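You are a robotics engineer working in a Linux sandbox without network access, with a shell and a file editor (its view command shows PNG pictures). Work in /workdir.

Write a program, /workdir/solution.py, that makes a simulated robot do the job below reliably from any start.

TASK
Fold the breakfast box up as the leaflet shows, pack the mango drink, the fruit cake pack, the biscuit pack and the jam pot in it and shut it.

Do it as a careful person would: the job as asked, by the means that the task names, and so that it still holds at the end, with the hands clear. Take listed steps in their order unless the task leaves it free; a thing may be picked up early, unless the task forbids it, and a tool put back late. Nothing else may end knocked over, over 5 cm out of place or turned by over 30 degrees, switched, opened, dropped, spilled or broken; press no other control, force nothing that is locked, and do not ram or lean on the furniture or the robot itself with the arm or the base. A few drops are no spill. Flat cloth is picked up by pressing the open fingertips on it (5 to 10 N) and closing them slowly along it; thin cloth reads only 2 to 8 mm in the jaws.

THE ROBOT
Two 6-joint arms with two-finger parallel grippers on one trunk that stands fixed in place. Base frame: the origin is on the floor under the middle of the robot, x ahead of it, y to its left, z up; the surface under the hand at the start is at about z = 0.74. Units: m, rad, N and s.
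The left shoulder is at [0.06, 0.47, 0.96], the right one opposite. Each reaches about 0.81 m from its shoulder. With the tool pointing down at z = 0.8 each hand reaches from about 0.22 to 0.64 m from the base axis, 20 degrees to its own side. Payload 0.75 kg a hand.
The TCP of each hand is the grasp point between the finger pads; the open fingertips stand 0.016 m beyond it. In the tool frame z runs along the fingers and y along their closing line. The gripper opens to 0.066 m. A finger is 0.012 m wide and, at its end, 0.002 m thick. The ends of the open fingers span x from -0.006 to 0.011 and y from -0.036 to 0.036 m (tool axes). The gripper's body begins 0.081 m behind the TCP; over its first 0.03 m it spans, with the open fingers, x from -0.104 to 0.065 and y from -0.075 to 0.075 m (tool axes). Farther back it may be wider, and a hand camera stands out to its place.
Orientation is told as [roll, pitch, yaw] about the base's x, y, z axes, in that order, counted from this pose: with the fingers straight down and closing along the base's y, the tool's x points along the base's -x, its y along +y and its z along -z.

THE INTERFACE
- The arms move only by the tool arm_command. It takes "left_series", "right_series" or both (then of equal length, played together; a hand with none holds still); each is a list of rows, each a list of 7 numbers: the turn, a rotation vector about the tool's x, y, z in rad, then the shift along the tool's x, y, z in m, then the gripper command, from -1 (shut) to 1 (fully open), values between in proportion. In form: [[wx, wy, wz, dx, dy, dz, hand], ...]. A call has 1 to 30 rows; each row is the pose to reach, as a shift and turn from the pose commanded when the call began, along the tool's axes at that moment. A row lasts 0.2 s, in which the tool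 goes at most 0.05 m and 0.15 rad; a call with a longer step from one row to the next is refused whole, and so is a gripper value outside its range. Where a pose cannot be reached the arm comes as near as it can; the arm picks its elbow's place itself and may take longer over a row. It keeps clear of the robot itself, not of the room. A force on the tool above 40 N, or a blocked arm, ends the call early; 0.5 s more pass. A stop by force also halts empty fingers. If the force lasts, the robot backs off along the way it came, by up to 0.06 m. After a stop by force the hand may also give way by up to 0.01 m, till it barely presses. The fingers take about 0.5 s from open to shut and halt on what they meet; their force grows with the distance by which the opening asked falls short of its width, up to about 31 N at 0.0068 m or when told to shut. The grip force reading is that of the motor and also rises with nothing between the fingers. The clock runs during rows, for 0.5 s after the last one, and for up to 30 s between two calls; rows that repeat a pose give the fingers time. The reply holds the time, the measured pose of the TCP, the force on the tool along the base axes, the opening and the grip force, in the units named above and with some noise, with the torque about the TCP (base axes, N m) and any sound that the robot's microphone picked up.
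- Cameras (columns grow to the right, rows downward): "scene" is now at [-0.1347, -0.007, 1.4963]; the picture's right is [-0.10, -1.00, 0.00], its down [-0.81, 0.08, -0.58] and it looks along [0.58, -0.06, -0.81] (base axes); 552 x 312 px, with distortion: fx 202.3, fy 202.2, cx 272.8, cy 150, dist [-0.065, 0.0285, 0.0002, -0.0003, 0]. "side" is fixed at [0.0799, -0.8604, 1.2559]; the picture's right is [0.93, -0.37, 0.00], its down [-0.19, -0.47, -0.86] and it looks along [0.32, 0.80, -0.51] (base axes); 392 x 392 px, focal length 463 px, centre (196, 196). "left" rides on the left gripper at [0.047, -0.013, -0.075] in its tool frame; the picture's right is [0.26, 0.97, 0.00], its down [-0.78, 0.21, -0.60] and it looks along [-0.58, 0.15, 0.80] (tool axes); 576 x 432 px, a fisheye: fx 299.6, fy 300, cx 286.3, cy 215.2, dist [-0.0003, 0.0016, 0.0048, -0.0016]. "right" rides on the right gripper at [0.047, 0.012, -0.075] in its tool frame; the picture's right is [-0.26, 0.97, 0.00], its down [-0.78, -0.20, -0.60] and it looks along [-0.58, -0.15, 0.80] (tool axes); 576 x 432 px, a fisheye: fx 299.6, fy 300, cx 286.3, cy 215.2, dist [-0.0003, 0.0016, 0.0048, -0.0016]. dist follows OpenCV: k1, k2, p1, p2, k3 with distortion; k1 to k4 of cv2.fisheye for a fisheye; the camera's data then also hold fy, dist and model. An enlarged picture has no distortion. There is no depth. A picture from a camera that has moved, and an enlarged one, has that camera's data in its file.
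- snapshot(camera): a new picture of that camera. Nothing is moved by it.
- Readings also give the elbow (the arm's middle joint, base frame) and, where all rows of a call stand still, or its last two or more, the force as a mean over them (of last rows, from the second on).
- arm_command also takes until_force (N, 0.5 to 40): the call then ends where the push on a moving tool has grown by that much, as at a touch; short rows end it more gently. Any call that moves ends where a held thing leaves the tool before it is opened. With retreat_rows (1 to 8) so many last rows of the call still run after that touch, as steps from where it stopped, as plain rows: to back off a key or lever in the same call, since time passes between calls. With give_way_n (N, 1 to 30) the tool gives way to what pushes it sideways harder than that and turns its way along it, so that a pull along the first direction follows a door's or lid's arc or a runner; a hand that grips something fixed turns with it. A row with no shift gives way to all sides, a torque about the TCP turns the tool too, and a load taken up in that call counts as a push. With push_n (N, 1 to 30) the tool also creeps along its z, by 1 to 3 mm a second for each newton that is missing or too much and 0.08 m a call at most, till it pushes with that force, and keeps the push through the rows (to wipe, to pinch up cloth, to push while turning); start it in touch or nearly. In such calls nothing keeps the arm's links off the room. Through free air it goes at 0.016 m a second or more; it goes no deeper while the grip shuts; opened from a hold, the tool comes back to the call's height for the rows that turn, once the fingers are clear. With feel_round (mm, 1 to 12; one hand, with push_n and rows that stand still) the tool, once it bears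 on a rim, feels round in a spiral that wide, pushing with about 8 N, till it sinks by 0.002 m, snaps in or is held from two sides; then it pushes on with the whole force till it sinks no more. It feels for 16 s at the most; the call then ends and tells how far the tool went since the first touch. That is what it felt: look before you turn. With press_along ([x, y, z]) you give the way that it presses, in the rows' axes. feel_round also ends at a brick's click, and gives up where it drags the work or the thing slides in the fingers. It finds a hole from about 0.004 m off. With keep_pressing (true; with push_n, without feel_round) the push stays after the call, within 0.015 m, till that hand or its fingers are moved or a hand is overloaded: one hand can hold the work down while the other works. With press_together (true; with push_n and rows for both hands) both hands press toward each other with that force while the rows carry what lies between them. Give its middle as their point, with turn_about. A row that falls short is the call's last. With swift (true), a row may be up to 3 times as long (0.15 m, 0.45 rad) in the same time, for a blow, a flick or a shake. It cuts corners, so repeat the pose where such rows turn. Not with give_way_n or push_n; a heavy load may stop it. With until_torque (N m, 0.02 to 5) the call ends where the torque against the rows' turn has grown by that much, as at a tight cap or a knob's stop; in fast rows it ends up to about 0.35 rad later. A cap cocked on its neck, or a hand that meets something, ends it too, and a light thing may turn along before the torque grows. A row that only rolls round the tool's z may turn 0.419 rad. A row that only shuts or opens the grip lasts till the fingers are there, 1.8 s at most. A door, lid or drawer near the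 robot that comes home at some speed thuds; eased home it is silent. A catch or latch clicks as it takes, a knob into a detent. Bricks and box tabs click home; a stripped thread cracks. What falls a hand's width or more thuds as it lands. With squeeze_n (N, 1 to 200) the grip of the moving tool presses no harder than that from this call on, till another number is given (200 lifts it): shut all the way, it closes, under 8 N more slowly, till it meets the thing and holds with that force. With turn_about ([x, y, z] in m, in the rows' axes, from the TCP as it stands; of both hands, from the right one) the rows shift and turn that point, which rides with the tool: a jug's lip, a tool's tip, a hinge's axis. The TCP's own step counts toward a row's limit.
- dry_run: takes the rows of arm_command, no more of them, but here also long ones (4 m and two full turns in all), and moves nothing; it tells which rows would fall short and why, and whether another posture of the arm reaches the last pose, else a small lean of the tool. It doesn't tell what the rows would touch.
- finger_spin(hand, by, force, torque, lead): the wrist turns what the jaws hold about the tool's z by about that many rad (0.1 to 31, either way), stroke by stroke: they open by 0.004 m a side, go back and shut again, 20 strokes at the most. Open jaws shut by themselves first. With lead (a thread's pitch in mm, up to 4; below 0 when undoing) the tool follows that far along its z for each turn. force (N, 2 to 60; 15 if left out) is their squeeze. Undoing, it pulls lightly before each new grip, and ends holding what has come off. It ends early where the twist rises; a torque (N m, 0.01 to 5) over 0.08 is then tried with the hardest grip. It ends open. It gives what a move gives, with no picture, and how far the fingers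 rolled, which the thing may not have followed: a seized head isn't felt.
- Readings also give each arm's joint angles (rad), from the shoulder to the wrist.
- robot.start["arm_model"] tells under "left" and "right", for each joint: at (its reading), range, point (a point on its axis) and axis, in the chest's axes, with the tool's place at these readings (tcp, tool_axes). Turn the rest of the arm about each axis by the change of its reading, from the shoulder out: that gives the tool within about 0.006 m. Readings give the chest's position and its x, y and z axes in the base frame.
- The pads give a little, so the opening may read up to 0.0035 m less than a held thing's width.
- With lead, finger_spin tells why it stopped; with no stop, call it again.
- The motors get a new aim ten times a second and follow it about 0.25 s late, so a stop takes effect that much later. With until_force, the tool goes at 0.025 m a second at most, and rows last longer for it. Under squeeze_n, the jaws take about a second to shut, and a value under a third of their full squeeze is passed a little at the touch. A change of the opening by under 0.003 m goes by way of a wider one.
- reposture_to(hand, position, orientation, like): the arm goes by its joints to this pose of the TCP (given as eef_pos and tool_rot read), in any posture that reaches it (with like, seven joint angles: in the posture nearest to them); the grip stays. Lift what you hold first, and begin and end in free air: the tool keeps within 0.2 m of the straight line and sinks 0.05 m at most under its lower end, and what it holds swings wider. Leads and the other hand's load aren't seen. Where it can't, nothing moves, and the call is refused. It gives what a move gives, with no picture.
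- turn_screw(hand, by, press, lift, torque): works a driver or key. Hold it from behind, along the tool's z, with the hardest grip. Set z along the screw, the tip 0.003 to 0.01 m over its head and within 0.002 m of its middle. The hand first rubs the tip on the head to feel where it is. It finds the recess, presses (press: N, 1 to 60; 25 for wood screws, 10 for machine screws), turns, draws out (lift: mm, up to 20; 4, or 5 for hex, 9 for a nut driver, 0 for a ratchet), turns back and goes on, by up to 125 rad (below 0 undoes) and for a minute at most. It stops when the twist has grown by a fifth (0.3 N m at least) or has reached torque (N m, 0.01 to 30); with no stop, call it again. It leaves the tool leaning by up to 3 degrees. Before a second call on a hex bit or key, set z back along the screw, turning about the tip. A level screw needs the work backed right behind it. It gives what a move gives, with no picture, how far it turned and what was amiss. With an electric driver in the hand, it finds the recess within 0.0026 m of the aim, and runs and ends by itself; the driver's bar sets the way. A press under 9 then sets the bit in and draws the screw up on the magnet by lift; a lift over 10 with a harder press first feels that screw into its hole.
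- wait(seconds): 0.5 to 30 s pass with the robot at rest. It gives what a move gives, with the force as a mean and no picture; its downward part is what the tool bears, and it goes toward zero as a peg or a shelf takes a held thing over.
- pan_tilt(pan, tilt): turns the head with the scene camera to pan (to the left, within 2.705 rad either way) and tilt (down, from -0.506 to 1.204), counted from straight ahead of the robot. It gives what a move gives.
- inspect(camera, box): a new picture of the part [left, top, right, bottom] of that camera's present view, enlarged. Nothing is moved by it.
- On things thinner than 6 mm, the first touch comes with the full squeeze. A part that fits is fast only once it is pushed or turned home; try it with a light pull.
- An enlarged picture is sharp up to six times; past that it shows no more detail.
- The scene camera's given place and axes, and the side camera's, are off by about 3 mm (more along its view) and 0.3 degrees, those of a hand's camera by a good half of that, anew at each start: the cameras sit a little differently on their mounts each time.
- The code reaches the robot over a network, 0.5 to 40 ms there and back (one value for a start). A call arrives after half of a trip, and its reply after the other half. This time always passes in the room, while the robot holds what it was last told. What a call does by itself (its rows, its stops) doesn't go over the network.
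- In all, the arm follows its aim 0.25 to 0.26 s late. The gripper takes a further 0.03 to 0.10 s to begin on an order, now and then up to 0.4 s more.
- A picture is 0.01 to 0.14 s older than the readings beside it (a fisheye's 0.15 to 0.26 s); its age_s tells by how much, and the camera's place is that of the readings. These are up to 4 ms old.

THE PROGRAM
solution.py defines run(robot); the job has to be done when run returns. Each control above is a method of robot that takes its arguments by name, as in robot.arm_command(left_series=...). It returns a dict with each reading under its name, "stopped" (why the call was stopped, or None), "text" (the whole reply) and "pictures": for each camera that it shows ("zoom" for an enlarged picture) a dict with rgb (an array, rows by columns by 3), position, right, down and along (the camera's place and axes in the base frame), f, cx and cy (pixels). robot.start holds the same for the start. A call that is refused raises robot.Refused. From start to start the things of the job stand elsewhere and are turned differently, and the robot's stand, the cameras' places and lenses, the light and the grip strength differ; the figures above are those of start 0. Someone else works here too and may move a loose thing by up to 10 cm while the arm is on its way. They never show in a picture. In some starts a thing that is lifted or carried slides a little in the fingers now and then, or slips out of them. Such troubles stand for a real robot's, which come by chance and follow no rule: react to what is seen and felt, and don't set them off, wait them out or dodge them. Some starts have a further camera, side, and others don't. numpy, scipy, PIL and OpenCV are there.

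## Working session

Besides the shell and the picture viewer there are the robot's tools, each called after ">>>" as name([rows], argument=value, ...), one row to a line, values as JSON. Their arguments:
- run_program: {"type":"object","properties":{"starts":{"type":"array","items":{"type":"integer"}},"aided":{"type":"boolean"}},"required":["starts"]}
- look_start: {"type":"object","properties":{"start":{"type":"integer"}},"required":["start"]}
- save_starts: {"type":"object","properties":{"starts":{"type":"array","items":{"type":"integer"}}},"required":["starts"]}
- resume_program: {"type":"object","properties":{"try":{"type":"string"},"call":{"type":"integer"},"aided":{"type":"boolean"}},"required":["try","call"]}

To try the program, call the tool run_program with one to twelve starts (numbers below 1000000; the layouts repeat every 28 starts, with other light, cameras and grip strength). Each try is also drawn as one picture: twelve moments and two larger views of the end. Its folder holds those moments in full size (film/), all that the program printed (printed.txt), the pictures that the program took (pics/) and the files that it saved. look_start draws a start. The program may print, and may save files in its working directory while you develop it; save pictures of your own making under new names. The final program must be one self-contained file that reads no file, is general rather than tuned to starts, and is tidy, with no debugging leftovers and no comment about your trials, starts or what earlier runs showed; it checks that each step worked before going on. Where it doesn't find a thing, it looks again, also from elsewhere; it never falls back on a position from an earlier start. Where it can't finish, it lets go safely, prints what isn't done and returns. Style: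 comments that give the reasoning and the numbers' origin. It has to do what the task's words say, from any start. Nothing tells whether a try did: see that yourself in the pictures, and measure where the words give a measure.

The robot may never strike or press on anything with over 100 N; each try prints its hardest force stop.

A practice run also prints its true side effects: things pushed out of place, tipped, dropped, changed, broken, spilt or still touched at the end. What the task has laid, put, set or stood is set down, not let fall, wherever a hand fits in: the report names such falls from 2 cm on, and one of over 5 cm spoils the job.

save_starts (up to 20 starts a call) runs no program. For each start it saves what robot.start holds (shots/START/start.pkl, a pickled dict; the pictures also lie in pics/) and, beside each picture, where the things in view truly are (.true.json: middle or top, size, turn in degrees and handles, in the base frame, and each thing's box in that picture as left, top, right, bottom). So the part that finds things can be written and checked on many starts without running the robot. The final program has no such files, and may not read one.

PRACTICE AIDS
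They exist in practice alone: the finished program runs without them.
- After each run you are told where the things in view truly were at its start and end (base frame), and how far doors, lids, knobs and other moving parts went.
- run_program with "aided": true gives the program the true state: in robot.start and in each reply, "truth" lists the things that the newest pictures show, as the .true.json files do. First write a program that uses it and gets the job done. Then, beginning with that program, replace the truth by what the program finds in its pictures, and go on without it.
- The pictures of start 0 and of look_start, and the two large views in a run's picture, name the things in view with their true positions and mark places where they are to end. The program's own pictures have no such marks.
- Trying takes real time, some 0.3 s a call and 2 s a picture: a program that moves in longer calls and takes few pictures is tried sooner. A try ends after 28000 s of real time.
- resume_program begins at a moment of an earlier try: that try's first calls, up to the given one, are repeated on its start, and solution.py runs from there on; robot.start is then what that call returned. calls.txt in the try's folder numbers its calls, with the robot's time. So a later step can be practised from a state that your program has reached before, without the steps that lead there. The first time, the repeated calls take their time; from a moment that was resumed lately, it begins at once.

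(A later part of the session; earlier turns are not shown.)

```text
truly, parts that move: breakfast box right front ear turns from 90 (shut) to 0 (open) degrees: 0 at the start, -3 to 154.1 on the way, 90.1 at the end; breakfast box right side turns from 90 (shut) to 0 (open) degrees: -0 at the start, -0 to 136 on the way, 88.6 at the end; breakfast box front wall turns from 90 (shut) to 0 (open) degrees: 0 at the start, 0 to 90.5 on the way, 89.9 at the end; breakfast box wall top turns from 90 (shut) to 0 (open) degrees: 0 at the start, -1 to 92.9 on the way, 78.2 at the end; breakfast box inner wall turns from 90 (shut) to 0 (open) degrees: 0 at the start, 0 to 112.2 on the way, 100.9 at the end; breakfast box right back ear turns from 90 (shut) to 0 (open) degrees: 0 at the start, -3 to 158.8 on the way, 80.6 at the end; breakfast box right lid wing turns from 90 (shut) to 0 (open) degrees: 0 at the start, 0 to 153.7 on the way, 89.9 at the end; breakfast box back wall turns from 90 (shut) to 0 (open) degrees: -0 at the start, -2.2 to 89.9 on the way, 89.8 at the end

start 16: the program ran to its end; ended at 697 s after 397 calls; force stops 6, the hardest at 46 N; side effects: hk box front is still touched; hk box flap is still touched; picture: runs/058_start16/film.png
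truly, at the start (base frame, m): breakfast box middle [0.397, 0.087, 0.741], turned 174.0 degrees; mango drink middle [0.37, 0.353, 0.756], turned -118.0 degrees; breakfast box inside top [0.397, 0.085, 0.743], turned 174.0 degrees; fruit cake pack middle [0.502, 0.369, 0.756], turned -169.0 degrees; biscuit pack middle [0.487, -0.417, 0.753], turned 118.0 degrees; jam pot middle [0.295, -0.455, 0.757], turned 159.0 degrees; breakfast box inner wall middle [0.415, 0.26, 0.741], turned to -0.0 degrees (shut 90.0, open 0.0); breakfast box wall top middle [0.412, 0.232, 0.741], turned to -0.0 degrees (shut 90.0, open 0.0); breakfast box front wall middle [0.409, 0.203, 0.741], turned to -0.0 degrees (shut 90.0, open 0.0); breakfast box left front ear middle [0.53, 0.192, 0.741], turned to -0.0 degrees (shut 90.0, open 0.0); breakfast box right front ear middle [0.288, 0.215, 0.741], turned to -0.0 degrees (shut 90.0, open 0.0); breakfast box lid middle [0.375, -0.142, 0.741], turned to 0.0 degrees (shut 90.0, open 0.0); breakfast box left side middle [0.519, 0.075, 0.741], turned to 0.0 degrees (shut 90.0, open 0.0); breakfast box right lid wing middle [0.263, -0.134, 0.741], turned to 0.0 degrees (shut 90.0, open 0.0); breakfast box right side middle [0.276, 0.099, 0.741], turned to 0.0 degrees (shut 90.0, open 0.0); breakfast box lid flap middle [0.364, -0.249, 0.741], turned to 0.0 degrees (shut 90.0, open 0.0)
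truly, at the end (base frame, m): breakfast box middle [0.467, 0.115, 0.741], turned -168.0 degrees; mango drink middle [0.5, 0.144, 0.759], turned 103.0 degrees; breakfast box inside top [0.467, 0.113, 0.743], turned -168.0 degrees; fruit cake pack middle [0.422, 0.127, 0.759], turned 101.0 degrees; biscuit pack middle [0.438, 0.063, 0.756], turned 7.0 degrees; jam pot middle [0.516, 0.078, 0.76], turned 49.0 degrees; breakfast box front wall middle [0.447, 0.204, 0.767], turned to 90.1 degrees (shut 90.0, open 0.0); breakfast box inner wall middle [0.449, 0.197, 0.769], turned to 99.7 degrees (shut 90.0, open 0.0); breakfast box wall top middle [0.448, 0.201, 0.793], turned to 79.4 degrees (shut 90.0, open 0.0); breakfast box lid middle [0.501, -0.044, 0.842], turned to -55.4 degrees (shut 90.0, open 0.0); breakfast box left front ear middle [0.514, 0.215, 0.768], turned to 90.4 degrees (shut 90.0, open 0.0); breakfast box right front ear middle [0.382, 0.186, 0.768], turned to 90.4 degrees (shut 90.0, open 0.0); breakfast box lid flap middle [0.514, -0.104, 0.91], turned to 83.8 degrees (shut 90.0, open 0.0); breakfast box left lid wing middle [0.59, -0.016, 0.86], turned to 89.4 degrees (shut 90.0, open 0.0); breakfast box back wall middle [0.486, 0.025, 0.767], turned to 90.2 degrees (shut 90.0, open 0.0); breakfast box right lid wing middle [0.41, -0.055, 0.86], turned to 90.1 degrees (shut 90.0, open 0.0)
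truly, parts that move: breakfast box inner wall turns from 90 (shut) to 0 (open) degrees: -0 at the start, -0.1 to 112.6 on the way, 99.7 at the end; breakfast box wall top turns from 90 (shut) to 0 (open) degrees: -0 at the start, -0.2 to 96.8 on the way, 79.4 at the end; breakfast box front wall turns from 90 (shut) to 0 (open) degrees: -0 at the start, -0.1 to 90.5 on the way, 90.1 at the end; breakfast box left front ear turns from 90 (shut) to 0 (open) degrees: -0 at the start, -0.8 to 145.5 on the way, 90.4 at the end; breakfast box right front ear turns from 90 (shut) to 0 (open) degrees: -0 at the start, -0.3 to 151.2 on the way, 90.4 at the end; breakfast box lid turns from 90 (shut) to 0 (open) degrees: 0 at the start, -55.4 to 13 on the way, -55.4 at the end; breakfast box left side turns from 90 (shut) to 0 (open) degrees: 0 at the start, 0 to 134.5 on the way, 89 at the end; breakfast box right lid wing turns from 90 (shut) to 0 (open) degrees: 0 at the start, -0.2 to 154.1 on the way, 90.1 at the end

start 6: the program ran to its end; ended at 679 s after 385 calls; force stops 6, the hardest at 48 N; side effects: hk box front is still touched; hk box flap is still touched; picture: runs/058_start6/film.png
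truly, at the start (base frame, m): breakfast box middle [0.406, -0.122, 0.741], turned -11.0 degrees; mango drink middle [0.368, 0.458, 0.756], turned 133.0 degrees; breakfast box inside top [0.406, -0.121, 0.743], turned -11.0 degrees; fruit cake pack middle [0.505, 0.325, 0.756], turned -128.0 degrees; biscuit pack middle [0.3, -0.43, 0.753], turned -105.0 degrees; jam pot middle [0.389, -0.409, 0.757], turned -98.0 degrees; breakfast box left back ear middle [0.309, 0.016, 0.741], turned to 0.0 degrees (shut 90.0, open 0.0); breakfast box front wall middle [0.383, -0.237, 0.741], turned to -0.0 degrees (shut 90.0, open 0.0); breakfast box left lid wing middle [0.342, 0.128, 0.741], turned to 0.0 degrees (shut 90.0, open 0.0); breakfast box wall top middle [0.377, -0.266, 0.741], turned to -0.0 degrees (shut 90.0, open 0.0); breakfast box back wall middle [0.429, -0.008, 0.741], turned to -0.0 degrees (shut 90.0, open 0.0); breakfast box inner wall middle [0.371, -0.294, 0.741], turned to -0.0 degrees (shut 90.0, open 0.0); breakfast box lid middle [0.451, 0.102, 0.741], turned to 0.0 degrees (shut 90.0, open 0.0); breakfast box left front ear middle [0.263, -0.214, 0.741], turned to -0.0 degrees (shut 90.0, open 0.0); breakfast box left side middle [0.286, -0.098, 0.741], turned to 0.0 degrees (shut 90.0, open 0.0); breakfast box right front ear middle [0.502, -0.262, 0.741], turned to -0.0 degrees (shut 90.0, open 0.0)
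truly, at the end (base frame, m): breakfast box middle [0.471, -0.124, 0.741], turned -9.0 degrees; mango drink middle [0.516, -0.094, 0.759], turned -100.0 degrees; breakfast box inside top [0.471, -0.123, 0.743], turned -9.0 degrees; fruit cake pack middle [0.437, -0.08, 0.759], turned -99.0 degrees; biscuit pack middle [0.422, -0.152, 0.756], turned 170.0 degrees; jam pot middle [0.5, -0.167, 0.76], turned 6.0 degrees; breakfast box front wall middle [0.456, -0.215, 0.767], turned to 89.9 degrees (shut 90.0, open 0.0); breakfast box inner wall middle [0.457, -0.208, 0.768], turned to 98.2 degrees (shut 90.0, open 0.0); breakfast box wall top middle [0.456, -0.211, 0.793], turned to 80.9 degrees (shut 90.0, open 0.0); breakfast box lid middle [0.498, 0.036, 0.843], turned to -52.8 degrees (shut 90.0, open 0.0); breakfast box right front ear middle [0.523, -0.222, 0.768], turned to 90.1 degrees (shut 90.0, open 0.0); breakfast box left front ear middle [0.389, -0.2, 0.768], turned to 90.1 degrees (shut 90.0, open 0.0); breakfast box lid flap middle [0.508, 0.095, 0.912], turned to 82.7 degrees (shut 90.0, open 0.0); breakfast box right lid wing middle [0.587, 0.012, 0.861], turned to 88.7 degrees (shut 90.0, open 0.0); breakfast box left lid wing middle [0.405, 0.043, 0.861], turned to 89.6 degrees (shut 90.0, open 0.0); breakfast box back wall middle [0.486, -0.033, 0.767], turned to 88.7 degrees (shut 90.0, open 0.0)
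truly, parts that move: breakfast box left back ear turns from 90 (shut) to 0 (open) degrees: 0 at the start, -1.5 to 157.8 on the way, 88.9 at the end; breakfast box front wall turns from 90 (shut) to 0 (open) degrees: -0 at the start, -0 to 90.5 on the way, 89.9 at the end; breakfast box left lid wing turns from 90 (shut) to 0 (open) degrees: 0 at the start, 0 to 153.2 on the way, 89.6 at the end; breakfast box wall top turns from 90 (shut) to 0 (open) degrees: -0 at the start, -0.2 to 98.4 on the way, 80.9 at the end; breakfast box back wall turns from 90 (shut) to 0 (open) degrees: -0 at the start, -2.2 to 88.7 on the way, 88.7 at the end; breakfast box inner wall turns from 90 (shut) to 0 (open) degrees: -0 at the start, -0.1 to 111.6 on the way, 98.2 at the end; breakfast box lid turns from 90 (shut) to 0 (open) degrees: 0 at the start, -52.8 to 12.6 on the way, -52.8 at the end; breakfast box left front ear turns from 90 (shut) to 0 (open) degrees: -0 at the start, -1.5 to 153.8 on the way, 90.1 at the end

start 17: the program ran to its end; ended at 730 s after 417 calls; force stops 6, the hardest at 45 N; side effects: hk box front is still touched; hk box flap is still touched; picture: runs/058_start17/film.png
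truly, at the start (base frame, m): breakfast box middle [0.455, 0.008, 0.741], turned -172.0 degrees; mango drink middle [0.4, 0.467, 0.756], turned 131.0 degrees; breakfast box inside top [0.455, 0.007, 0.743], turned -172.0 degrees; fruit cake pack middle [0.436, 0.339, 0.756], turned 52.0 degrees; biscuit pack middle [0.304, -0.38, 0.753], turned -111.0 degrees; jam pot middle [0.308, -0.238, 0.757], turned -98.0 degrees; breakfast box right back ear middle [0.351, -0.124, 0.741], turned to 0.0 degrees (shut 90.0, open 0.0); breakfast box right side middle [0.334, -0.009, 0.741], turned to 0.0 degrees (shut 90.0, open 0.0); breakfast box back wall middle [0.472, -0.108, 0.741], turned to -0.0 degrees (shut 90.0, open 0.0); breakfast box right lid wing middle [0.377, -0.238, 0.741], turned to 0.0 degrees (shut 90.0, open 0.0); breakfast box right front ear middle [0.318, 0.108, 0.741], turned to -0.0 degrees (shut 90.0, open 0.0); breakfast box lid middle [0.487, -0.219, 0.741], turned to 0.0 degrees (shut 90.0, open 0.0); breakfast box inner wall middle [0.431, 0.181, 0.741], turned to -0.0 degrees (shut 90.0, open 0.0); breakfast box wall top middle [0.435, 0.153, 0.741], turned to -0.0 degrees (shut 90.0, open 0.0); breakfast box front wall middle [0.439, 0.124, 0.741], turned to -0.0 degrees (shut 90.0, open 0.0); breakfast box left back ear middle [0.592, -0.09, 0.741], turned to 0.0 degrees (shut 90.0, open 0.0)
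truly, at the end (base frame, m): breakfast box middle [0.469, 0.099, 0.741], turned -167.0 degrees; mango drink middle [0.504, 0.123, 0.759], turned -76.0 degrees; breakfast box inside top [0.469, 0.097, 0.743], turned -167.0 degrees; fruit cake pack middle [0.426, 0.106, 0.759], turned -77.0 degrees; biscuit pack middle [0.439, 0.044, 0.756], turned -169.0 degrees; jam pot middle [0.521, 0.062, 0.76], turned 71.0 degrees; breakfast box front wall middle [0.448, 0.188, 0.767], turned to 89.6 degrees (shut 90.0, open 0.0); breakfast box inner wall middle [0.45, 0.181, 0.769], turned to 100.1 degrees (shut 90.0, open 0.0); breakfast box wall top middle [0.449, 0.185, 0.793], turned to 79.0 degrees (shut 90.0, open 0.0); breakfast box lid middle [0.506, -0.061, 0.841], turned to -55.1 degrees (shut 90.0, open 0.0); breakfast box left front ear middle [0.515, 0.2, 0.768], turned to 89.7 degrees (shut 90.0, open 0.0); breakfast box right front ear middle [0.383, 0.169, 0.768], turned to 89.8 degrees (shut 90.0, open 0.0); breakfast box lid flap middle [0.519, -0.121, 0.908], turned to 84.3 degrees (shut 90.0, open 0.0); breakfast box left lid wing middle [0.594, -0.032, 0.859], turned to 87.7 degrees (shut 90.0, open 0.0); breakfast box right lid wing middle [0.414, -0.074, 0.859], turned to 89.9 degrees (shut 90.0, open 0.0); breakfast box back wall middle [0.489, 0.009, 0.767], turned to 89.3 degrees (shut 90.0, open 0.0)
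truly, parts that move: breakfast box right back ear turns from 90 (shut) to 0 (open) degrees: 0 at the start, -0.3 to 157.8 on the way, 80.1 at the end; breakfast box right side turns from 90 (shut) to 0 (open) degrees: 0 at the start, 0 to 134 on the way, 88.7 at the end; breakfast box back wall turns from 90 (shut) to 0 (open) degrees: -0 at the start, -2.2 to 89.7 on the way, 89.3 at the end; breakfast box right lid wing turns from 90 (shut) to 0 (open) degrees: 0 at the start, 0 to 154 on the way, 89.9 at the end; breakfast box right front ear turns from 90 (shut) to 0 (open) degrees: -0 at the start, -0.2 to 152.3 on the way, 89.8 at the end; breakfast box lid turns from 90 (shut) to 0 (open) degrees: 0 at the start, -55.1 to 12 on the way, -55.1 at the end; breakfast box inner wall turns from 90 (shut) to 0 (open) degrees: -0 at the start, -0.3 to 112.4 on the way, 100.1 at the end; breakfast box wall top turns from 90 (shut) to 0 (open) degrees: -0 at the start, -1 to 96.2 on the way, 79 at the end

start 18: the program ran to its end; ended at 684 s after 385 calls; force stops 6, the hardest at 44 N; side effects: hk box front is still touched; hk box flap is still touched; picture: runs/058_start18/film.png
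truly, at the start (base frame, m): breakfast box middle [0.383, 0.007, 0.741], turned -159.0 degrees; mango drink middle [0.32, 0.413, 0.756], turned -74.0 degrees; breakfast box inside top [0.383, 0.005, 0.743], turned -159.0 degrees; fruit cake pack middle [0.608, 0.31, 0.756], turned -92.0 degrees; biscuit pack middle [0.305, -0.343, 0.753], turned 139.0 degrees; jam pot middle [0.322, -0.481, 0.757], turned 43.0 degrees; breakfast box right back ear middle [0.31, -0.146, 0.741], turned to 0.0 degrees (shut 90.0, open 0.0); breakfast box back wall middle [0.424, -0.103, 0.741], turned to -0.0 degrees (shut 90.0, open 0.0); breakfast box right lid wing middle [0.361, -0.251, 0.741], turned to 0.0 degrees (shut 90.0, open 0.0); breakfast box right side middle [0.269, -0.037, 0.741], turned to 0.0 degrees (shut 90.0, open 0.0); breakfast box wall top middle [0.331, 0.143, 0.741], turned to -0.0 degrees (shut 90.0, open 0.0); breakfast box inner wall middle [0.321, 0.17, 0.741], turned to -0.0 degrees (shut 90.0, open 0.0); breakfast box front wall middle [0.341, 0.116, 0.741], turned to -0.0 degrees (shut 90.0, open 0.0); breakfast box lid middle [0.464, -0.208, 0.741], turned to 0.0 degrees (shut 90.0, open 0.0); breakfast box right front ear middle [0.227, 0.073, 0.741], turned to -0.0 degrees (shut 90.0, open 0.0); breakfast box left front ear middle [0.455, 0.16, 0.741], turned to -0.0 degrees (shut 90.0, open 0.0)
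truly, at the end (base frame, m): breakfast box middle [0.479, 0.111, 0.741], turned -166.0 degrees; mango drink middle [0.511, 0.135, 0.759], turned 105.0 degrees; breakfast box inside top [0.479, 0.109, 0.743], turned -166.0 degrees; fruit cake pack middle [0.432, 0.12, 0.759], turned 104.0 degrees; biscuit pack middle [0.454, 0.057, 0.756], turned 11.0 degrees; jam pot middle [0.53, 0.075, 0.76], turned -100.0 degrees; breakfast box front wall middle [0.456, 0.2, 0.767], turned to 89.6 degrees (shut 90.0, open 0.0); breakfast box inner wall middle [0.458, 0.193, 0.769], turned to 102.0 degrees (shut 90.0, open 0.0); breakfast box wall top middle [0.457, 0.197, 0.793], turned to 77.0 degrees (shut 90.0, open 0.0); breakfast box lid middle [0.521, -0.055, 0.832], turned to -60.6 degrees (shut 90.0, open 0.0); breakfast box left front ear middle [0.523, 0.213, 0.768], turned to 89.6 degrees (shut 90.0, open 0.0); breakfast box right front ear middle [0.391, 0.18, 0.768], turned to 89.8 degrees (shut 90.0, open 0.0); breakfast box lid flap middle [0.537, -0.119, 0.89], turned to 91.7 degrees (shut 90.0, open 0.0); breakfast box left lid wing middle [0.609, -0.026, 0.851], turned to 89.1 degrees (shut 90.0, open 0.0); breakfast box back wall middle [0.501, 0.021, 0.767], turned to 87.7 degrees (shut 90.0, open 0.0); breakfast box right lid wing middle [0.43, -0.071, 0.851], turned to 90.4 degrees (shut 90.0, open 0.0)
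truly, parts that move: breakfast box right back ear turns from 90 (shut) to 0 (open) degrees: 0 at the start, -0.5 to 158.4 on the way, 80 at the end; breakfast box back wall turns from 90 (shut) to 0 (open) degrees: -0 at the start, -2.2 to 89.7 on the way, 87.7 at the end; breakfast box right lid wing turns from 90 (shut) to 0 (open) degrees: 0 at the start, 0 to 154.9 on the way, 90.4 at the end; breakfast box right side turns from 90 (shut) to 0 (open) degrees: 0 at the start, 0 to 134.4 on the way, 88.6 at the end; breakfast box wall top turns from 90 (shut) to 0 (open) degrees: -0 at the start, -0.5 to 90.3 on the way, 77 at the end; breakfast box inner wall turns from 90 (shut) to 0 (open) degrees: -0 at the start, -1.1 to 113.4 on the way, 102 at the end; breakfast box front wall turns from 90 (shut) to 0 (open) degrees: -0 at the start, -0.1 to 90.6 on the way, 89.6 at the end; breakfast box lid turns from 90 (shut) to 0 (open) degrees: 0 at the start, -60.6 to 12.3 on the way, -60.6 at the end

start 19: the program ran to its end; ended at 744 s after 430 calls; force stops 6, the hardest at 46 N; side effects: hk box front is still touched; hk box flap is still touched; picture: runs/058_start19/film.png
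truly, at the start (base frame, m): breakfast box middle [0.455, -0.007, 0.741], turned -167.0 degrees; mango drink middle [0.356, 0.326, 0.756], turned 119.0 degrees; breakfast box inside top [0.456, -0.009, 0.743], turned -167.0 degrees; fruit cake pack middle [0.482, 0.325, 0.756], turned 132.0 degrees; biscuit pack middle [0.567, -0.435, 0.753], turned -116.0 degrees; jam pot middle [0.35, -0.287, 0.757], turned -117.0 degrees; breakfast box right lid wing middle [0.401, -0.259, 0.741], turned to 0.0 degrees (shut 90.0, open 0.0); breakfast box right back ear middle [0.364, -0.149, 0.741], turned to 0.0 degrees (shut 90.0, open 0.0); breakfast box lid middle [0.509, -0.23, 0.741], turned to 0.0 degrees (shut 90.0, open 0.0); breakfast box back wall middle [0.483, -0.121, 0.741], turned to -0.0 degrees (shut 90.0, open 0.0); breakfast box right front ear middle [0.309, 0.079, 0.741], turned to -0.0 degrees (shut 90.0, open 0.0); breakfast box lid flap middle [0.534, -0.334, 0.741], turned to 0.0 degrees (shut 90.0, open 0.0); breakfast box inner wall middle [0.415, 0.163, 0.741], turned to -0.0 degrees (shut 90.0, open 0.0); breakfast box wall top middle [0.421, 0.135, 0.741], turned to -0.0 degrees (shut 90.0, open 0.0); breakfast box right side middle [0.337, -0.036, 0.741], turned to 0.0 degrees (shut 90.0, open 0.0); breakfast box front wall middle [0.428, 0.107, 0.741], turned to -0.0 degrees (shut 90.0, open 0.0)
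truly, at the end (base frame, m): breakfast box middle [0.475, 0.092, 0.741], turned -172.0 degrees; mango drink middle [0.509, 0.116, 0.759], turned -81.0 degrees; breakfast box inside top [0.475, 0.09, 0.743], turned -172.0 degrees; fruit cake pack middle [0.431, 0.103, 0.759], turned 98.0 degrees; biscuit pack middle [0.437, 0.04, 0.756], turned 8.0 degrees; jam pot middle [0.524, 0.053, 0.76], turned 87.0 degrees; breakfast box front wall middle [0.462, 0.182, 0.767], turned to 90.0 degrees (shut 90.0, open 0.0); breakfast box inner wall middle [0.463, 0.175, 0.769], turned to 99.7 degrees (shut 90.0, open 0.0); breakfast box wall top middle [0.462, 0.179, 0.793], turned to 79.4 degrees (shut 90.0, open 0.0); breakfast box lid middle [0.499, -0.069, 0.842], turned to -54.3 degrees (shut 90.0, open 0.0); breakfast box left front ear middle [0.529, 0.189, 0.768], turned to 90.2 degrees (shut 90.0, open 0.0); breakfast box right front ear middle [0.395, 0.169, 0.768], turned to 90.2 degrees (shut 90.0, open 0.0); breakfast box lid flap middle [0.507, -0.129, 0.911], turned to 83.2 degrees (shut 90.0, open 0.0); breakfast box left lid wing middle [0.589, -0.047, 0.861], turned to 88.5 degrees (shut 90.0, open 0.0); breakfast box back wall middle [0.488, 0.001, 0.767], turned to 89.6 degrees (shut 90.0, open 0.0); breakfast box right lid wing middle [0.406, -0.074, 0.861], turned to 88.5 degrees (shut 90.0, open 0.0)
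truly, parts that move: breakfast box right lid wing turns from 90 (shut) to 0 (open) degrees: 0 at the start, -0.3 to 151.2 on the way, 88.5 at the end; breakfast box right back ear turns from 90 (shut) to 0 (open) degrees: 0 at the start, -0.3 to 159.2 on the way, 80.4 at the end; breakfast box lid turns from 90 (shut) to 0 (open) degrees: 0 at the start, -54.3 to 12.4 on the way, -54.3 at the end; breakfast box back wall turns from 90 (shut) to 0 (open) degrees: -0 at the start, -2.1 to 89.6 on the way, 89.6 at the end; breakfast box right front ear turns from 90 (shut) to 0 (open) degrees: -0 at the start, -0.1 to 151 on the way, 90.2 at the end; breakfast box lid flap turns from 90 (shut) to 0 (open) degrees: 0 at the start, -31.1 to 108.6 on the way, 83.2 at the end; breakfast box inner wall turns from 90 (shut) to 0 (open) degrees: -0 at the start, -1.3 to 112.8 on the way, 99.7 at the end; breakfast box wall top turns from 90 (shut) to 0 (open) degrees: -0 at the start, -0.2 to 97.2 on the way, 79.4 at the end

start 20: the program ran to its end; ended at 741 s after 430 calls; force stops 6, the hardest at 43 N; side effects: hk box front is still touched; hk box flap is still touched; picture: runs/058_start20/film.png
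truly, at the start (base frame, m): breakfast box middle [0.436, 0.033, 0.741], turned -175.0 degrees; mango drink middle [0.348, 0.32, 0.756], turned -20.0 degrees; breakfast box inside top [0.437, 0.031, 0.743], turned -175.0 degrees; fruit cake pack middle [0.458, 0.301, 0.756], turned 39.0 degrees; biscuit pack middle [0.368, -0.412, 0.753], turned -47.0 degrees; jam pot middle [0.588, -0.349, 0.757], turned -81.0 degrees; breakfast box right front ear middle [0.305, 0.14, 0.741], turned to -0.0 degrees (shut 90.0, open 0.0); breakfast box front wall middle [0.427, 0.15, 0.741], turned to -0.0 degrees (shut 90.0, open 0.0); breakfast box wall top middle [0.424, 0.179, 0.741], turned to -0.0 degrees (shut 90.0, open 0.0); breakfast box right side middle [0.315, 0.023, 0.741], turned to 0.0 degrees (shut 90.0, open 0.0); breakfast box inner wall middle [0.422, 0.207, 0.741], turned to -0.0 degrees (shut 90.0, open 0.0); breakfast box right back ear middle [0.325, -0.093, 0.741], turned to 0.0 degrees (shut 90.0, open 0.0); breakfast box right lid wing middle [0.344, -0.208, 0.741], turned to 0.0 degrees (shut 90.0, open 0.0); breakfast box back wall middle [0.446, -0.084, 0.741], turned to -0.0 degrees (shut 90.0, open 0.0); breakfast box lid middle [0.455, -0.195, 0.741], turned to 0.0 degrees (shut 90.0, open 0.0); breakfast box left front ear middle [0.548, 0.16, 0.741], turned to -0.0 degrees (shut 90.0, open 0.0)
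truly, at the end (base frame, m): breakfast box middle [0.467, 0.106, 0.741], turned -167.0 degrees; mango drink middle [0.5, 0.132, 0.759], turned 104.0 degrees; breakfast box inside top [0.468, 0.105, 0.743], turned -167.0 degrees; fruit cake pack middle [0.421, 0.123, 0.759], turned -77.0 degrees; biscuit pack middle [0.442, 0.048, 0.756], turned 11.0 degrees; jam pot middle [0.518, 0.063, 0.76], turned -47.0 degrees; breakfast box front wall middle [0.448, 0.196, 0.767], turned to 89.7 degrees (shut 90.0, open 0.0); breakfast box inner wall middle [0.449, 0.189, 0.769], turned to 100.8 degrees (shut 90.0, open 0.0); breakfast box wall top middle [0.448, 0.192, 0.793], turned to 78.2 degrees (shut 90.0, open 0.0); breakfast box lid middle [0.503, -0.054, 0.841], turned to -55.8 degrees (shut 90.0, open 0.0); breakfast box left front ear middle [0.514, 0.207, 0.768], turned to 89.9 degrees (shut 90.0, open 0.0); breakfast box right front ear middle [0.382, 0.178, 0.768], turned to 89.9 degrees (shut 90.0, open 0.0); breakfast box lid flap middle [0.516, -0.114, 0.907], turned to 84.7 degrees (shut 90.0, open 0.0); breakfast box left lid wing middle [0.592, -0.026, 0.859], turned to 88.1 degrees (shut 90.0, open 0.0); breakfast box right lid wing middle [0.411, -0.066, 0.859], turned to 90.0 degrees (shut 90.0, open 0.0); breakfast box back wall middle [0.487, 0.017, 0.767], turned to 89.6 degrees (shut 90.0, open 0.0)
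truly, parts that move: breakfast box right front ear turns from 90 (shut) to 0 (open) degrees: -0 at the start, -0 to 153.9 on the way, 89.9 at the end; breakfast box front wall turns from 90 (shut) to 0 (open) degrees: -0 at the start, -0.1 to 90.5 on the way, 89.7 at the end; breakfast box wall top turns from 90 (shut) to 0 (open) degrees: -0 at the start, -0.2 to 92.4 on the way, 78.2 at the end; breakfast box right side turns from 90 (shut) to 0 (open) degrees: 0 at the start, 0 to 133 on the way, 88.6 at the end; breakfast box inner wall turns from 90 (shut) to 0 (open) degrees: -0 at the start, -0.1 to 111.8 on the way, 100.8 at the end; breakfast box right back ear turns from 90 (shut) to 0 (open) degrees: 0 at the start, -0.3 to 157.7 on the way, 80.5 at the end; breakfast box right lid wing turns from 90 (shut) to 0 (open) degrees: 0 at the start, -0.1 to 154 on the way, 90 at the end; breakfast box back wall turns from 90 (shut) to 0 (open) degrees: -0 at the start, -2.3 to 89.6 on the way, 89.6 at the end

start 23: the program ran to its end; ended at 735 s after 422 calls; force stops 6, the hardest at 44 N; side effects: hk box front is still touched; hk box flap is still touched; picture: runs/058_start23/film.png
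truly, at the start (base frame, m): breakfast box middle [0.378, 0.038, 0.741], turned -172.0 degrees; mango drink middle [0.522, 0.314, 0.756], turned -151.0 degrees; breakfast box inside top [0.378, 0.036, 0.743], turned -172.0 degrees; fruit cake pack middle [0.329, 0.363, 0.756], turned 50.0 degrees; biscuit pack middle [0.521, -0.378, 0.753], turned -3.0 degrees; jam pot middle [0.292, -0.318, 0.757], turned -26.0 degrees; breakfast box lid middle [0.408, -0.19, 0.741], turned to 0.0 degrees (shut 90.0, open 0.0); breakfast box right lid wing middle [0.297, -0.208, 0.741], turned to 0.0 degrees (shut 90.0, open 0.0); breakfast box back wall middle [0.393, -0.079, 0.741], turned to -0.0 degrees (shut 90.0, open 0.0); breakfast box lid flap middle [0.422, -0.296, 0.741], turned to 0.0 degrees (shut 90.0, open 0.0); breakfast box wall top middle [0.358, 0.182, 0.741], turned to -0.0 degrees (shut 90.0, open 0.0); breakfast box inner wall middle [0.355, 0.211, 0.741], turned to -0.0 degrees (shut 90.0, open 0.0); breakfast box front wall middle [0.362, 0.154, 0.741], turned to -0.0 degrees (shut 90.0, open 0.0); breakfast box right back ear middle [0.272, -0.094, 0.741], turned to 0.0 degrees (shut 90.0, open 0.0); breakfast box left lid wing middle [0.519, -0.178, 0.741], turned to 0.0 degrees (shut 90.0, open 0.0); breakfast box left front ear middle [0.483, 0.17, 0.741], turned to -0.0 degrees (shut 90.0, open 0.0)
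truly, at the end (base frame, m): breakfast box middle [0.484, 0.11, 0.741], turned -167.0 degrees; mango drink middle [0.518, 0.136, 0.759], turned -78.0 degrees; breakfast box inside top [0.484, 0.108, 0.743], turned -167.0 degrees; fruit cake pack middle [0.44, 0.119, 0.759], turned -78.0 degrees; biscuit pack middle [0.448, 0.055, 0.756], turned -168.0 degrees; jam pot middle [0.533, 0.071, 0.76], turned -173.0 degrees; breakfast box front wall middle [0.464, 0.199, 0.767], turned to 89.6 degrees (shut 90.0, open 0.0); breakfast box inner wall middle [0.465, 0.193, 0.769], turned to 100.5 degrees (shut 90.0, open 0.0); breakfast box wall top middle [0.464, 0.196, 0.793], turned to 78.5 degrees (shut 90.0, open 0.0); breakfast box lid middle [0.519, -0.05, 0.841], turned to -56.3 degrees (shut 90.0, open 0.0); breakfast box left front ear middle [0.53, 0.211, 0.767], turned to 89.6 degrees (shut 90.0, open 0.0); breakfast box right front ear middle [0.398, 0.181, 0.768], turned to 89.8 degrees (shut 90.0, open 0.0); breakfast box lid flap middle [0.532, -0.11, 0.907], turned to 85.1 degrees (shut 90.0, open 0.0); breakfast box left lid wing middle [0.607, -0.022, 0.859], turned to 88.9 degrees (shut 90.0, open 0.0); breakfast box back wall middle [0.503, 0.02, 0.767], turned to 90.0 degrees (shut 90.0, open 0.0); breakfast box right lid wing middle [0.427, -0.062, 0.859], turned to 89.9 degrees (shut 90.0, open 0.0)
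truly, parts that move: breakfast box lid turns from 90 (shut) to 0 (open) degrees: 0 at the start, -56.4 to 12 on the way, -56.3 at the end; breakfast box right lid wing turns from 90 (shut) to 0 (open) degrees: 0 at the start, -0.3 to 154.1 on the way, 89.9 at the end; breakfast box back wall turns from 90 (shut) to 0 (open) degrees: -0 at the start, -2.2 to 90 on the way, 90 at the end; breakfast box lid flap turns from 90 (shut) to 0 (open) degrees: 0 at the start, -25.6 to 108.1 on the way, 85.1 at the end; breakfast box wall top turns from 90 (shut) to 0 (open) degrees: -0 at the start, -1.2 to 91.8 on the way, 78.5 at the end; breakfast box inner wall turns from 90 (shut) to 0 (open) degrees: -0 at the start, -0.6 to 111.8 on the way, 100.5 at the end; breakfast box front wall turns from 90 (shut) to 0 (open) degrees: -0 at the start, -0.1 to 90.6 on the way, 89.6 at the end; breakfast box right back ear turns from 90 (shut) to 0 (open) degrees: 0 at the start, -2.2 to 159.9 on the way, 80.2 at the end

start 24: the program ran to its end; ended at 690 s after 397 calls; force stops 6, the hardest at 49 N; side effects: hk box front is still touched; hk box flap is still touched; picture: runs/058_start24/film.png
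truly, at the start (base frame, m): breakfast box middle [0.429, 0.066, 0.741], turned 168.0 degrees; mango drink middle [0.362, 0.365, 0.756], turned 116.0 degrees; breakfast box inside top [0.428, 0.065, 0.743], turned 168.0 degrees; fruit cake pack middle [0.587, 0.327, 0.756], turned -63.0 degrees; biscuit pack middle [0.384, -0.376, 0.753], turned -93.0 degrees; jam pot middle [0.546, -0.442, 0.757], turned -46.0 degrees; breakfast box front wall middle [0.453, 0.181, 0.741], turned to -0.0 degrees (shut 90.0, open 0.0); breakfast box right front ear middle [0.334, 0.207, 0.741], turned to -0.0 degrees (shut 90.0, open 0.0); breakfast box wall top middle [0.459, 0.209, 0.741], turned to -0.0 degrees (shut 90.0, open 0.0); breakfast box right side middle [0.309, 0.092, 0.741], turned to 0.0 degrees (shut 90.0, open 0.0); breakfast box inner wall middle [0.465, 0.237, 0.741], turned to -0.0 degrees (shut 90.0, open 0.0); breakfast box left front ear middle [0.573, 0.156, 0.741], turned to -0.0 degrees (shut 90.0, open 0.0); breakfast box left side middle [0.548, 0.041, 0.741], turned to 0.0 degrees (shut 90.0, open 0.0); breakfast box back wall middle [0.404, -0.048, 0.741], turned to -0.0 degrees (shut 90.0, open 0.0); breakfast box right back ear middle [0.285, -0.022, 0.741], turned to 0.0 degrees (shut 90.0, open 0.0); breakfast box left back ear middle [0.523, -0.073, 0.741], turned to 0.0 degrees (shut 90.0, open 0.0)
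truly, at the end (base frame, m): breakfast box middle [0.47, 0.109, 0.741], turned -167.0 degrees; mango drink middle [0.505, 0.135, 0.759], turned -75.0 degrees; breakfast box inside top [0.471, 0.107, 0.743], turned -167.0 degrees; fruit cake pack middle [0.427, 0.124, 0.759], turned 103.0 degrees; biscuit pack middle [0.443, 0.054, 0.756], turned -170.0 degrees; jam pot middle [0.52, 0.071, 0.76], turned -153.0 degrees; breakfast box front wall middle [0.449, 0.198, 0.767], turned to 89.6 degrees (shut 90.0, open 0.0); breakfast box inner wall middle [0.451, 0.191, 0.769], turned to 101.6 degrees (shut 90.0, open 0.0); breakfast box wall top middle [0.45, 0.195, 0.793], turned to 77.4 degrees (shut 90.0, open 0.0); breakfast box lid middle [0.509, -0.052, 0.84], turned to -55.8 degrees (shut 90.0, open 0.0); breakfast box left front ear middle [0.516, 0.211, 0.768], turned to 89.7 degrees (shut 90.0, open 0.0); breakfast box right front ear middle [0.384, 0.179, 0.768], turned to 89.7 degrees (shut 90.0, open 0.0); breakfast box lid flap middle [0.523, -0.112, 0.906], turned to 85.4 degrees (shut 90.0, open 0.0); breakfast box left lid wing middle [0.597, -0.022, 0.858], turned to 89.0 degrees (shut 90.0, open 0.0); breakfast box right lid wing middle [0.418, -0.065, 0.858], turned to 90.5 degrees (shut 90.0, open 0.0); breakfast box back wall middle [0.492, 0.019, 0.767], turned to 88.9 degrees (shut 90.0, open 0.0)
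truly, parts that move: breakfast box front wall turns from 90 (shut) to 0 (open) degrees: -0 at the start, -0.1 to 90.6 on the way, 89.6 at the end; breakfast box right front ear turns from 90 (shut) to 0 (open) degrees: -0 at the start, -0.2 to 150.2 on the way, 89.7 at the end; breakfast box wall top turns from 90 (shut) to 0 (open) degrees: -0 at the start, -0.1 to 90.6 on the way, 77.4 at the end; breakfast box right side turns from 90 (shut) to 0 (open) degrees: 0 at the start, 0 to 133.9 on the way, 88.6 at the end; breakfast box inner wall turns from 90 (shut) to 0 (open) degrees: -0 at the start, -0 to 112.3 on the way, 101.6 at the end; breakfast box left front ear turns from 90 (shut) to 0 (open) degrees: -0 at the start, -0.6 to 148.3 on the way, 89.7 at the end; breakfast box left side turns from 90 (shut) to 0 (open) degrees: 0 at the start, 0 to 134.5 on the way, 88.6 at the end; breakfast box back wall turns from 90 (shut) to 0 (open) degrees: -0 at the start, -2.2 to 89.1 on the way, 88.9 at the end

start 25: the program ran to its end; ended at 683 s after 388 calls; force stops 6, the hardest at 46 N; side effects: hk box front is still touched; hk box flap is still touched; picture: runs/058_start25/film.png
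truly, at the start (base frame, m): breakfast box middle [0.384, 0.101, 0.741], turned -167.0 degrees; mango drink middle [0.371, 0.353, 0.756], turned 109.0 degrees; breakfast box inside top [0.384, 0.099, 0.743], turned -167.0 degrees; fruit cake pack middle [0.501, 0.404, 0.756], turned -55.0 degrees; biscuit pack middle [0.333, -0.308, 0.753], turned 48.0 degrees; jam pot middle [0.385, -0.491, 0.757], turned 157.0 degrees; breakfast box right lid wing middle [0.327, -0.151, 0.741], turned to 0.0 degrees (shut 90.0, open 0.0); breakfast box right back ear middle [0.291, -0.04, 0.741], turned to 0.0 degrees (shut 90.0, open 0.0); breakfast box lid middle [0.435, -0.123, 0.741], turned to 0.0 degrees (shut 90.0, open 0.0); breakfast box front wall middle [0.358, 0.215, 0.741], turned to -0.0 degrees (shut 90.0, open 0.0); breakfast box back wall middle [0.41, -0.014, 0.741], turned to -0.0 degrees (shut 90.0, open 0.0); breakfast box wall top middle [0.351, 0.243, 0.741], turned to -0.0 degrees (shut 90.0, open 0.0); breakfast box inner wall middle [0.345, 0.271, 0.741], turned to -0.0 degrees (shut 90.0, open 0.0); breakfast box left front ear middle [0.476, 0.243, 0.741], turned to -0.0 degrees (shut 90.0, open 0.0); breakfast box lid flap middle [0.459, -0.227, 0.741], turned to 0.0 degrees (shut 90.0, open 0.0); breakfast box right front ear middle [0.239, 0.188, 0.741], turned to -0.0 degrees (shut 90.0, open 0.0)
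truly, at the end (base frame, m): breakfast box middle [0.477, 0.108, 0.741], turned -169.0 degrees; mango drink middle [0.511, 0.133, 0.759], turned -78.0 degrees; breakfast box inside top [0.477, 0.106, 0.743], turned -169.0 degrees; fruit cake pack middle [0.432, 0.116, 0.759], turned -79.0 degrees; biscuit pack middle [0.442, 0.054, 0.756], turned -170.0 degrees; jam pot middle [0.527, 0.068, 0.76], turned 164.0 degrees; breakfast box front wall middle [0.459, 0.198, 0.767], turned to 90.1 degrees (shut 90.0, open 0.0); breakfast box inner wall middle [0.461, 0.191, 0.768], turned to 98.8 degrees (shut 90.0, open 0.0); breakfast box wall top middle [0.46, 0.194, 0.793], turned to 80.3 degrees (shut 90.0, open 0.0); breakfast box lid middle [0.509, -0.053, 0.841], turned to -55.7 degrees (shut 90.0, open 0.0); breakfast box left front ear middle [0.526, 0.208, 0.767], turned to 89.7 degrees (shut 90.0, open 0.0); breakfast box right front ear middle [0.394, 0.181, 0.768], turned to 90.4 degrees (shut 90.0, open 0.0); breakfast box lid flap middle [0.52, -0.113, 0.908], turned to 84.6 degrees (shut 90.0, open 0.0); breakfast box left lid wing middle [0.598, -0.026, 0.86], turned to 87.7 degrees (shut 90.0, open 0.0); breakfast box right lid wing middle [0.417, -0.062, 0.86], turned to 89.7 degrees (shut 90.0, open 0.0); breakfast box back wall middle [0.495, 0.018, 0.767], turned to 89.8 degrees (shut 90.0, open 0.0)
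truly, parts that move: breakfast box right lid wing turns from 90 (shut) to 0 (open) degrees: 0 at the start, 0 to 153.4 on the way, 89.7 at the end; breakfast box right back ear turns from 90 (shut) to 0 (open) degrees: 0 at the start, -0.5 to 161 on the way, 80.9 at the end; breakfast box lid turns from 90 (shut) to 0 (open) degrees: 0 at the start, -55.8 to 11.9 on the way, -55.7 at the end; breakfast box front wall turns from 90 (shut) to 0 (open) degrees: -0 at the start, -0 to 90.7 on the way, 90.1 at the end; breakfast box back wall turns from 90 (shut) to 0 (open) degrees: -0 at the start, -2.2 to 89.9 on the way, 89.8 at the end; breakfast box wall top turns from 90 (shut) to 0 (open) degrees: -0 at the start, -0.2 to 97.8 on the way, 80.3 at the end; breakfast box inner wall turns from 90 (shut) to 0 (open) degrees: -0 at the start, -0 to 110.3 on the way, 98.8 at the end; breakfast box left front ear turns from 90 (shut) to 0 (open) degrees: -0 at the start, -1.1 to 146.1 on the way, 89.7 at the end
```

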